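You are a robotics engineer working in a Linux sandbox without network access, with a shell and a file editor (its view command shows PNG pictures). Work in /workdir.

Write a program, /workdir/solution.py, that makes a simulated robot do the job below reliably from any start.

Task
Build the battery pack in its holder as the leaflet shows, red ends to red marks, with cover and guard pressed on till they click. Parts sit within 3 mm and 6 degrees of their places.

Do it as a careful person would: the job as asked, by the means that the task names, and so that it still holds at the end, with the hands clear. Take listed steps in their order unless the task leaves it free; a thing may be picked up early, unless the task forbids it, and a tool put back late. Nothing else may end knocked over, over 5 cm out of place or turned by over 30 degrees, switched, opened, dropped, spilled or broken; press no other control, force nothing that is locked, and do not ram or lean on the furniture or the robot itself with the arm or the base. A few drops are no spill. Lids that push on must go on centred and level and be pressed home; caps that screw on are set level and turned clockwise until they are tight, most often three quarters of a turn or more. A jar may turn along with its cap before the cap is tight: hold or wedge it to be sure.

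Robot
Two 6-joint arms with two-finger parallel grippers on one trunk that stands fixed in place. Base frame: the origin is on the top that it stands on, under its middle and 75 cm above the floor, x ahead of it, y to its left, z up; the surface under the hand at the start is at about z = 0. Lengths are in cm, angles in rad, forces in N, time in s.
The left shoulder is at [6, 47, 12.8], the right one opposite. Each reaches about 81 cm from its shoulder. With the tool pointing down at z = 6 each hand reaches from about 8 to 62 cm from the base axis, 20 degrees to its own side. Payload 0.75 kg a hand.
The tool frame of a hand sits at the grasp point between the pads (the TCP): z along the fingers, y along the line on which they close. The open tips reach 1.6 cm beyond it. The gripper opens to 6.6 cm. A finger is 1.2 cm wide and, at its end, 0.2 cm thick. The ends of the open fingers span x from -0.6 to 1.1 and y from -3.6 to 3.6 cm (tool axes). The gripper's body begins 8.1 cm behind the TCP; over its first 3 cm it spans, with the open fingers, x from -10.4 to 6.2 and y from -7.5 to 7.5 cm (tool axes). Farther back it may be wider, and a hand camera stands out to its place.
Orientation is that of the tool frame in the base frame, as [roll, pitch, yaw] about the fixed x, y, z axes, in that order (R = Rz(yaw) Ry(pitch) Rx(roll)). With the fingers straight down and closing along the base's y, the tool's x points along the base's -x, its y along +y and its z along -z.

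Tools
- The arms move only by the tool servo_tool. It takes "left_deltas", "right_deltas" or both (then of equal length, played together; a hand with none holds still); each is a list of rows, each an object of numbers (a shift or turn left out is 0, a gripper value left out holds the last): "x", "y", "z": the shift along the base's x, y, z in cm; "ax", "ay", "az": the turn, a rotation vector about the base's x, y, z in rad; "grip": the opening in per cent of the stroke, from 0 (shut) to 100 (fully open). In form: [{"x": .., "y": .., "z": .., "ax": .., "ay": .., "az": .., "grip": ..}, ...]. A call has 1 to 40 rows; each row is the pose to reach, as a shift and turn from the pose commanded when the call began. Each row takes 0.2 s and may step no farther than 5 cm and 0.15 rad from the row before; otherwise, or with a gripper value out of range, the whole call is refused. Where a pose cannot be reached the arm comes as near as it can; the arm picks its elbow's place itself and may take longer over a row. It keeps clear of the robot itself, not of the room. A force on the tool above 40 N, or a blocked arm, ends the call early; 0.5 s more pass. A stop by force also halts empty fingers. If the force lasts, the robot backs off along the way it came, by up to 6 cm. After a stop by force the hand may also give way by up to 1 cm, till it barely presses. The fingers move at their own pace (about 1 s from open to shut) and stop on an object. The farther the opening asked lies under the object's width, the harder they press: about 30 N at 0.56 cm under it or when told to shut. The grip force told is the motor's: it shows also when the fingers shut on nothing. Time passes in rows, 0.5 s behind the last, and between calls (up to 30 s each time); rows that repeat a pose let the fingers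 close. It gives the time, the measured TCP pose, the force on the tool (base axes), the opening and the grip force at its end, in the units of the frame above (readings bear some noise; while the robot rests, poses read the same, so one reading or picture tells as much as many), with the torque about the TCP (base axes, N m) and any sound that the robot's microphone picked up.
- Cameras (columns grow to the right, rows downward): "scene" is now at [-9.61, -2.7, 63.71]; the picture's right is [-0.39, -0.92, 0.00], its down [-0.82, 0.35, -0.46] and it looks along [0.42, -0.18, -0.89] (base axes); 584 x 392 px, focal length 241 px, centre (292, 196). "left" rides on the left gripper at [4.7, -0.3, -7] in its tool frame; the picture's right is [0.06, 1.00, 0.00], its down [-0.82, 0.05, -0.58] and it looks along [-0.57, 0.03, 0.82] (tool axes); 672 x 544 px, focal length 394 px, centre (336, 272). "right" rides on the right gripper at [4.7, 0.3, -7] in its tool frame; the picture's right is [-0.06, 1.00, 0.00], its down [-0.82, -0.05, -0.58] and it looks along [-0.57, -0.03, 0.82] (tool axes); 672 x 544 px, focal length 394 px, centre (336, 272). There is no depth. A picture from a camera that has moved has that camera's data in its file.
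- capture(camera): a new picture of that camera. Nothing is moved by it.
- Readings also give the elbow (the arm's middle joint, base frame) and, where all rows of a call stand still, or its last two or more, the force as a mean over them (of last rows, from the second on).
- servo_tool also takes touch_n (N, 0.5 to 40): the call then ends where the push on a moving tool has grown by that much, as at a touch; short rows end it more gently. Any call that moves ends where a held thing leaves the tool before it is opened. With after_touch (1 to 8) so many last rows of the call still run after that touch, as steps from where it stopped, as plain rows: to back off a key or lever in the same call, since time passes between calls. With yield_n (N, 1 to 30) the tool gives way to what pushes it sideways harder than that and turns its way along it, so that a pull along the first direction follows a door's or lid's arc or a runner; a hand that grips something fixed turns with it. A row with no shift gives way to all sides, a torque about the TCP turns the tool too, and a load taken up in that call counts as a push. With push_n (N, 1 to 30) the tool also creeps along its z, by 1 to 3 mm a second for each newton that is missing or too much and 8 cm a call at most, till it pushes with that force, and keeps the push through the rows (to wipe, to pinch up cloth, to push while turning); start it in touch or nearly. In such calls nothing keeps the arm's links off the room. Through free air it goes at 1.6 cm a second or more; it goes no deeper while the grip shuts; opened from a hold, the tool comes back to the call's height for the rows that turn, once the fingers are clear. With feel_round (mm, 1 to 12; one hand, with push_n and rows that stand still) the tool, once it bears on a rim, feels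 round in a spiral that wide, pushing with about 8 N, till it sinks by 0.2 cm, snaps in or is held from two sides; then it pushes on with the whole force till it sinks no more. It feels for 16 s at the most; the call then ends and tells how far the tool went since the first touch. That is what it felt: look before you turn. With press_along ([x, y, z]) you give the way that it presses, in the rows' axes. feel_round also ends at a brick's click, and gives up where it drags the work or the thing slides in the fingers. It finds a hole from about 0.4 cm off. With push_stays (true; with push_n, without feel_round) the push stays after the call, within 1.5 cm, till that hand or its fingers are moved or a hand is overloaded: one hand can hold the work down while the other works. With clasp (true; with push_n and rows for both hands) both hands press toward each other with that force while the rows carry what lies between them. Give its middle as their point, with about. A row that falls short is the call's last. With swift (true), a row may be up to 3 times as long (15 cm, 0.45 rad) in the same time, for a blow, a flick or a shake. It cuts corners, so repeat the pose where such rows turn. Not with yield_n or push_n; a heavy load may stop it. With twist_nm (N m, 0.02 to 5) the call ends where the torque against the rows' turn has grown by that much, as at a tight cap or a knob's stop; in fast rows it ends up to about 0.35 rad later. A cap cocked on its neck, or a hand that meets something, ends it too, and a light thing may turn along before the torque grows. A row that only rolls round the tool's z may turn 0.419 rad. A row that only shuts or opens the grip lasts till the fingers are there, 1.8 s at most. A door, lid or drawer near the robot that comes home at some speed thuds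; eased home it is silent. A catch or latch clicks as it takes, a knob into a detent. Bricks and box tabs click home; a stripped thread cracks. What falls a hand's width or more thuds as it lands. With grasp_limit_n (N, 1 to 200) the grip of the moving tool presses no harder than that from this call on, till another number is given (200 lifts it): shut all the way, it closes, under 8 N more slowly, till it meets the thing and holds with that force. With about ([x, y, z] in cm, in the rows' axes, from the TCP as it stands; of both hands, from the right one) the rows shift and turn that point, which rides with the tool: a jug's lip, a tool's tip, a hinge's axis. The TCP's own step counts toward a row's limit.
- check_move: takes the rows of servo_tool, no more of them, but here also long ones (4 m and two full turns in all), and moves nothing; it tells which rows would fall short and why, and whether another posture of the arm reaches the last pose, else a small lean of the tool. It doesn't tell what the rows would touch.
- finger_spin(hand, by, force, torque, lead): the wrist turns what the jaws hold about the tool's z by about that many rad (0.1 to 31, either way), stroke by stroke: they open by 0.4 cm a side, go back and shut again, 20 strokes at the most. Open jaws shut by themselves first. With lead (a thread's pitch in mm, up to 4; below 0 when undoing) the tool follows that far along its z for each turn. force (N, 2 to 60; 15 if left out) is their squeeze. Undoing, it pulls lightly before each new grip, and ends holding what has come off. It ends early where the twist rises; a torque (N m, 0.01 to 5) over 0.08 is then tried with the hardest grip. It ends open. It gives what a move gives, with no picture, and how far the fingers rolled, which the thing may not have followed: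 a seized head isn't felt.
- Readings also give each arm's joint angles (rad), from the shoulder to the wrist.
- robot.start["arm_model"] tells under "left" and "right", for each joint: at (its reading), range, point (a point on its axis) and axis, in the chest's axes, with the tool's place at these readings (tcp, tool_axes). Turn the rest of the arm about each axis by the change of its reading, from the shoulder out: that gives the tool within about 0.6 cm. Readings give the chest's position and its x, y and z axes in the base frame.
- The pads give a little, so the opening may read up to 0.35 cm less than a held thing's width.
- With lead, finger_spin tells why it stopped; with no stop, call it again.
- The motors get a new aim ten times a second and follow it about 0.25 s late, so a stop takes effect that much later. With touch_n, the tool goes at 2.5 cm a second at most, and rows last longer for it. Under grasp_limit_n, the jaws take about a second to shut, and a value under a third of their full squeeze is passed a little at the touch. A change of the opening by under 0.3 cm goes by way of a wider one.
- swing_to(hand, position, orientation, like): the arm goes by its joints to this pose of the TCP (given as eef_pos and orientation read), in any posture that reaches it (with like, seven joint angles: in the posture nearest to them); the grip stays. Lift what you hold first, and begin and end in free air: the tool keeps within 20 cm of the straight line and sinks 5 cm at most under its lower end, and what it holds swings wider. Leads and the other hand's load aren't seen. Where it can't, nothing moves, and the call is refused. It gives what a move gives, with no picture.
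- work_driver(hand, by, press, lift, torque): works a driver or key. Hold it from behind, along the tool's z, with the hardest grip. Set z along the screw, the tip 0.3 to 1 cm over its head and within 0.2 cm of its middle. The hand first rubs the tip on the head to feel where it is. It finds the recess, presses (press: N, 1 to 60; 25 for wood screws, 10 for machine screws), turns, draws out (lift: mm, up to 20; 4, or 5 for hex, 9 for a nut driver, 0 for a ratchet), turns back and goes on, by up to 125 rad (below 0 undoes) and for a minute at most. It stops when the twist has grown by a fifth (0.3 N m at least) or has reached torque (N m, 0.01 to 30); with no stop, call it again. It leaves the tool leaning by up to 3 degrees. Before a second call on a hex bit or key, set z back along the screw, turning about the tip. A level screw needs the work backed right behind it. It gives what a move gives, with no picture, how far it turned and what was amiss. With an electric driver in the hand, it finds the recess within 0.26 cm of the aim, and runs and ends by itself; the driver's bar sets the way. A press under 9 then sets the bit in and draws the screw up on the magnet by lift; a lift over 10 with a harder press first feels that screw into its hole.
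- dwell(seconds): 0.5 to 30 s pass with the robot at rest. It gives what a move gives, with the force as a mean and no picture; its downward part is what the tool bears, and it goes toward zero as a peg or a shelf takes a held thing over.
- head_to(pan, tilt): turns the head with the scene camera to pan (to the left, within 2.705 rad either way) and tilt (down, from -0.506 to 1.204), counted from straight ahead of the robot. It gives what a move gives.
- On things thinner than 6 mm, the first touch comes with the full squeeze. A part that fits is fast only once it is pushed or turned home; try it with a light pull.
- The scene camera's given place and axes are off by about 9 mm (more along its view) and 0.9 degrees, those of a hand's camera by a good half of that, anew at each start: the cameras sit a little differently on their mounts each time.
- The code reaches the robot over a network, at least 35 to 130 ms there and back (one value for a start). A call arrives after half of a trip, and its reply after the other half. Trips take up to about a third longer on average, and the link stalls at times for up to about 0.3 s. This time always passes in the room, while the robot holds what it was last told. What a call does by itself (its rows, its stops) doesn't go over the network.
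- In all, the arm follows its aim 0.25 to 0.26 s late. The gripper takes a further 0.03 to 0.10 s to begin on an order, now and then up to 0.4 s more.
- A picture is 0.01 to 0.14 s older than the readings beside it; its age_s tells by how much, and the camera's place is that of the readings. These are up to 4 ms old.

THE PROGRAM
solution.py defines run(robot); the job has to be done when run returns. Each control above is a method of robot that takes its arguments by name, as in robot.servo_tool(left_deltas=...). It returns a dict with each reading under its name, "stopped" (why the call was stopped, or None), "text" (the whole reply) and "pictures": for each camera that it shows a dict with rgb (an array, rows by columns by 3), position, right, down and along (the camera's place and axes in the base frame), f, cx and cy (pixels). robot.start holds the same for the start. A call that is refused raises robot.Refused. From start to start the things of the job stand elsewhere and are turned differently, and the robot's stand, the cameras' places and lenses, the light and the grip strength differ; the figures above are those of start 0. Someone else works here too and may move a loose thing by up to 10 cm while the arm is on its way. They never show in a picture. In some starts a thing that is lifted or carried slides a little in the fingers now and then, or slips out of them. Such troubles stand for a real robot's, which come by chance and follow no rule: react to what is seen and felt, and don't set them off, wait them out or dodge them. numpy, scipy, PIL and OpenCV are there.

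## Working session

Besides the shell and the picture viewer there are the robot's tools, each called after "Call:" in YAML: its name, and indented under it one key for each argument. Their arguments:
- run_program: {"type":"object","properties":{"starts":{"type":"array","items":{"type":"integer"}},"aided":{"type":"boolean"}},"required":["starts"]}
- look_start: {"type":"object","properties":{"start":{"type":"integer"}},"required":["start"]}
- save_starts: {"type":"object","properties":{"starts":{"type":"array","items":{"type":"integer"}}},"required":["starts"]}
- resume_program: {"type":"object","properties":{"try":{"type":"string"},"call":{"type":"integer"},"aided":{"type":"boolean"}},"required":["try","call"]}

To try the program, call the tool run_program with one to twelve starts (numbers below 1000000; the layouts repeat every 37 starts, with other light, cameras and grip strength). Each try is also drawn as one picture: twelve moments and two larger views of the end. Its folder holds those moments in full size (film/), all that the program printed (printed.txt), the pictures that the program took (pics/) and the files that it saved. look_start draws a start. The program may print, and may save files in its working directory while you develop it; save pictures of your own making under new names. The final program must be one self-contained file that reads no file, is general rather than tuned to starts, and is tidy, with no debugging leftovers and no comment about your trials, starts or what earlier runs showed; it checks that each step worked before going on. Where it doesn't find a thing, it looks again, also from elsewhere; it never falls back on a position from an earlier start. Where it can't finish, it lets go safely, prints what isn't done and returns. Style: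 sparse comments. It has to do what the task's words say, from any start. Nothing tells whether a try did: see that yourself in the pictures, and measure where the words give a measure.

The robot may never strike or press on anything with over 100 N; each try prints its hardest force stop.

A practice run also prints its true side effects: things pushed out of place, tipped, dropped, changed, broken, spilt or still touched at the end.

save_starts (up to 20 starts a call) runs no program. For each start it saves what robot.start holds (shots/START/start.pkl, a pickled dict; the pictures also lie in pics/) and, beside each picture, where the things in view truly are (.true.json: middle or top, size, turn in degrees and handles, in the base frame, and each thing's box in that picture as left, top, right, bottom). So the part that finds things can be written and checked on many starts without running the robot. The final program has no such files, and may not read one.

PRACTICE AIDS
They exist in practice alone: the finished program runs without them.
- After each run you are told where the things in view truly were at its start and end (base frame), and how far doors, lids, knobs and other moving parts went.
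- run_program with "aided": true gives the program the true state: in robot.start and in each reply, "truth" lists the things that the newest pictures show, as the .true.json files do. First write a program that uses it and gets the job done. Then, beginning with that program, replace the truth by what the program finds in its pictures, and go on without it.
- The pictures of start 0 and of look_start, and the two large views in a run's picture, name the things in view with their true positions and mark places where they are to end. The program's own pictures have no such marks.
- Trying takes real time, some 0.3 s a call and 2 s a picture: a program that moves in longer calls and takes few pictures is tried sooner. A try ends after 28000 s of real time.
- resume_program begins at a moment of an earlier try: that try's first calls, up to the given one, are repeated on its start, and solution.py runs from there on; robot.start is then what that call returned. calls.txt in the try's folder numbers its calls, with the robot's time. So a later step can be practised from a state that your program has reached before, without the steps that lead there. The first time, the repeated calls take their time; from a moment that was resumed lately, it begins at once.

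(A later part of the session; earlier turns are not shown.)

View /workdir/tmp/m2.png

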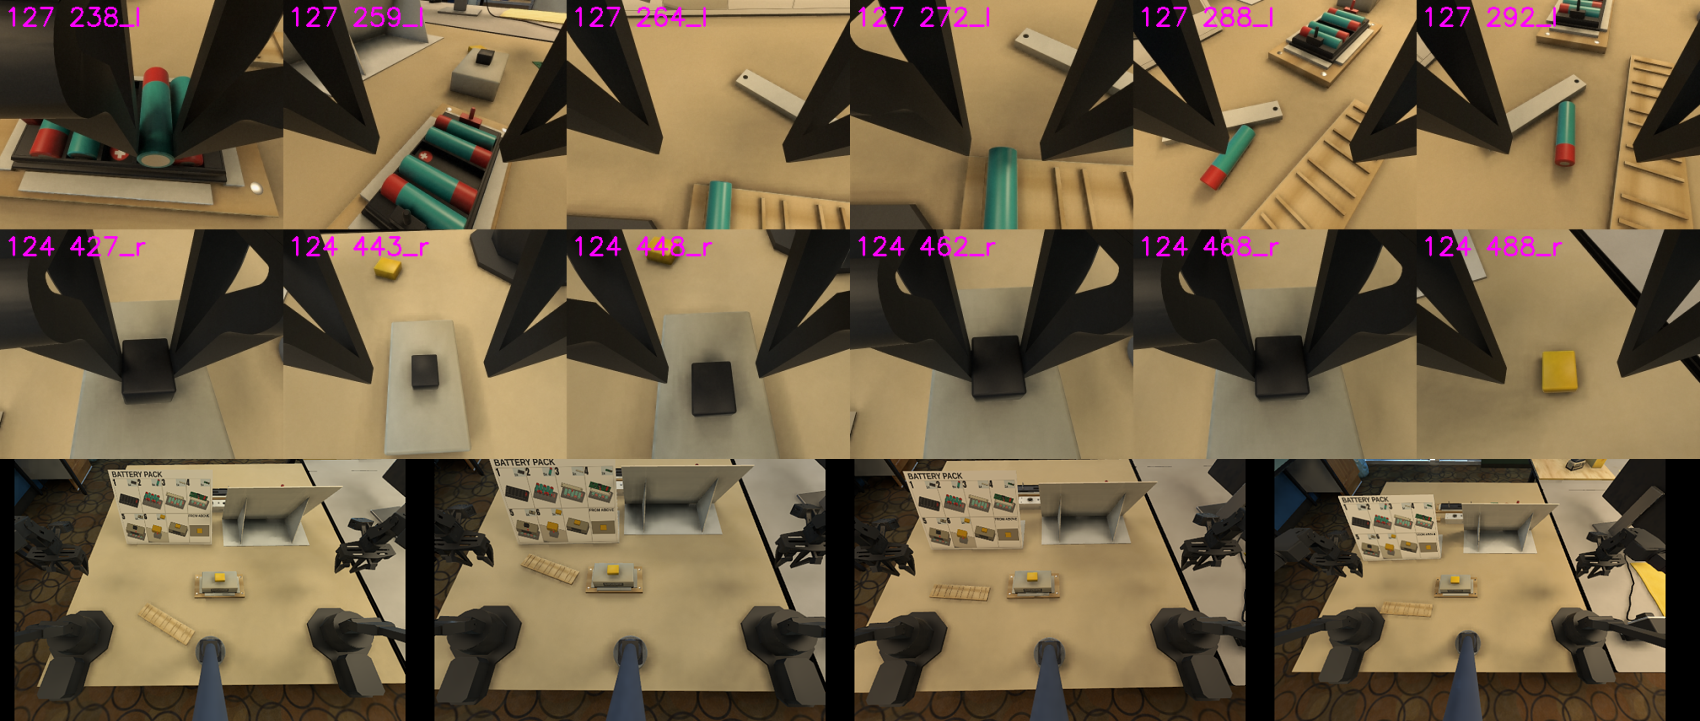

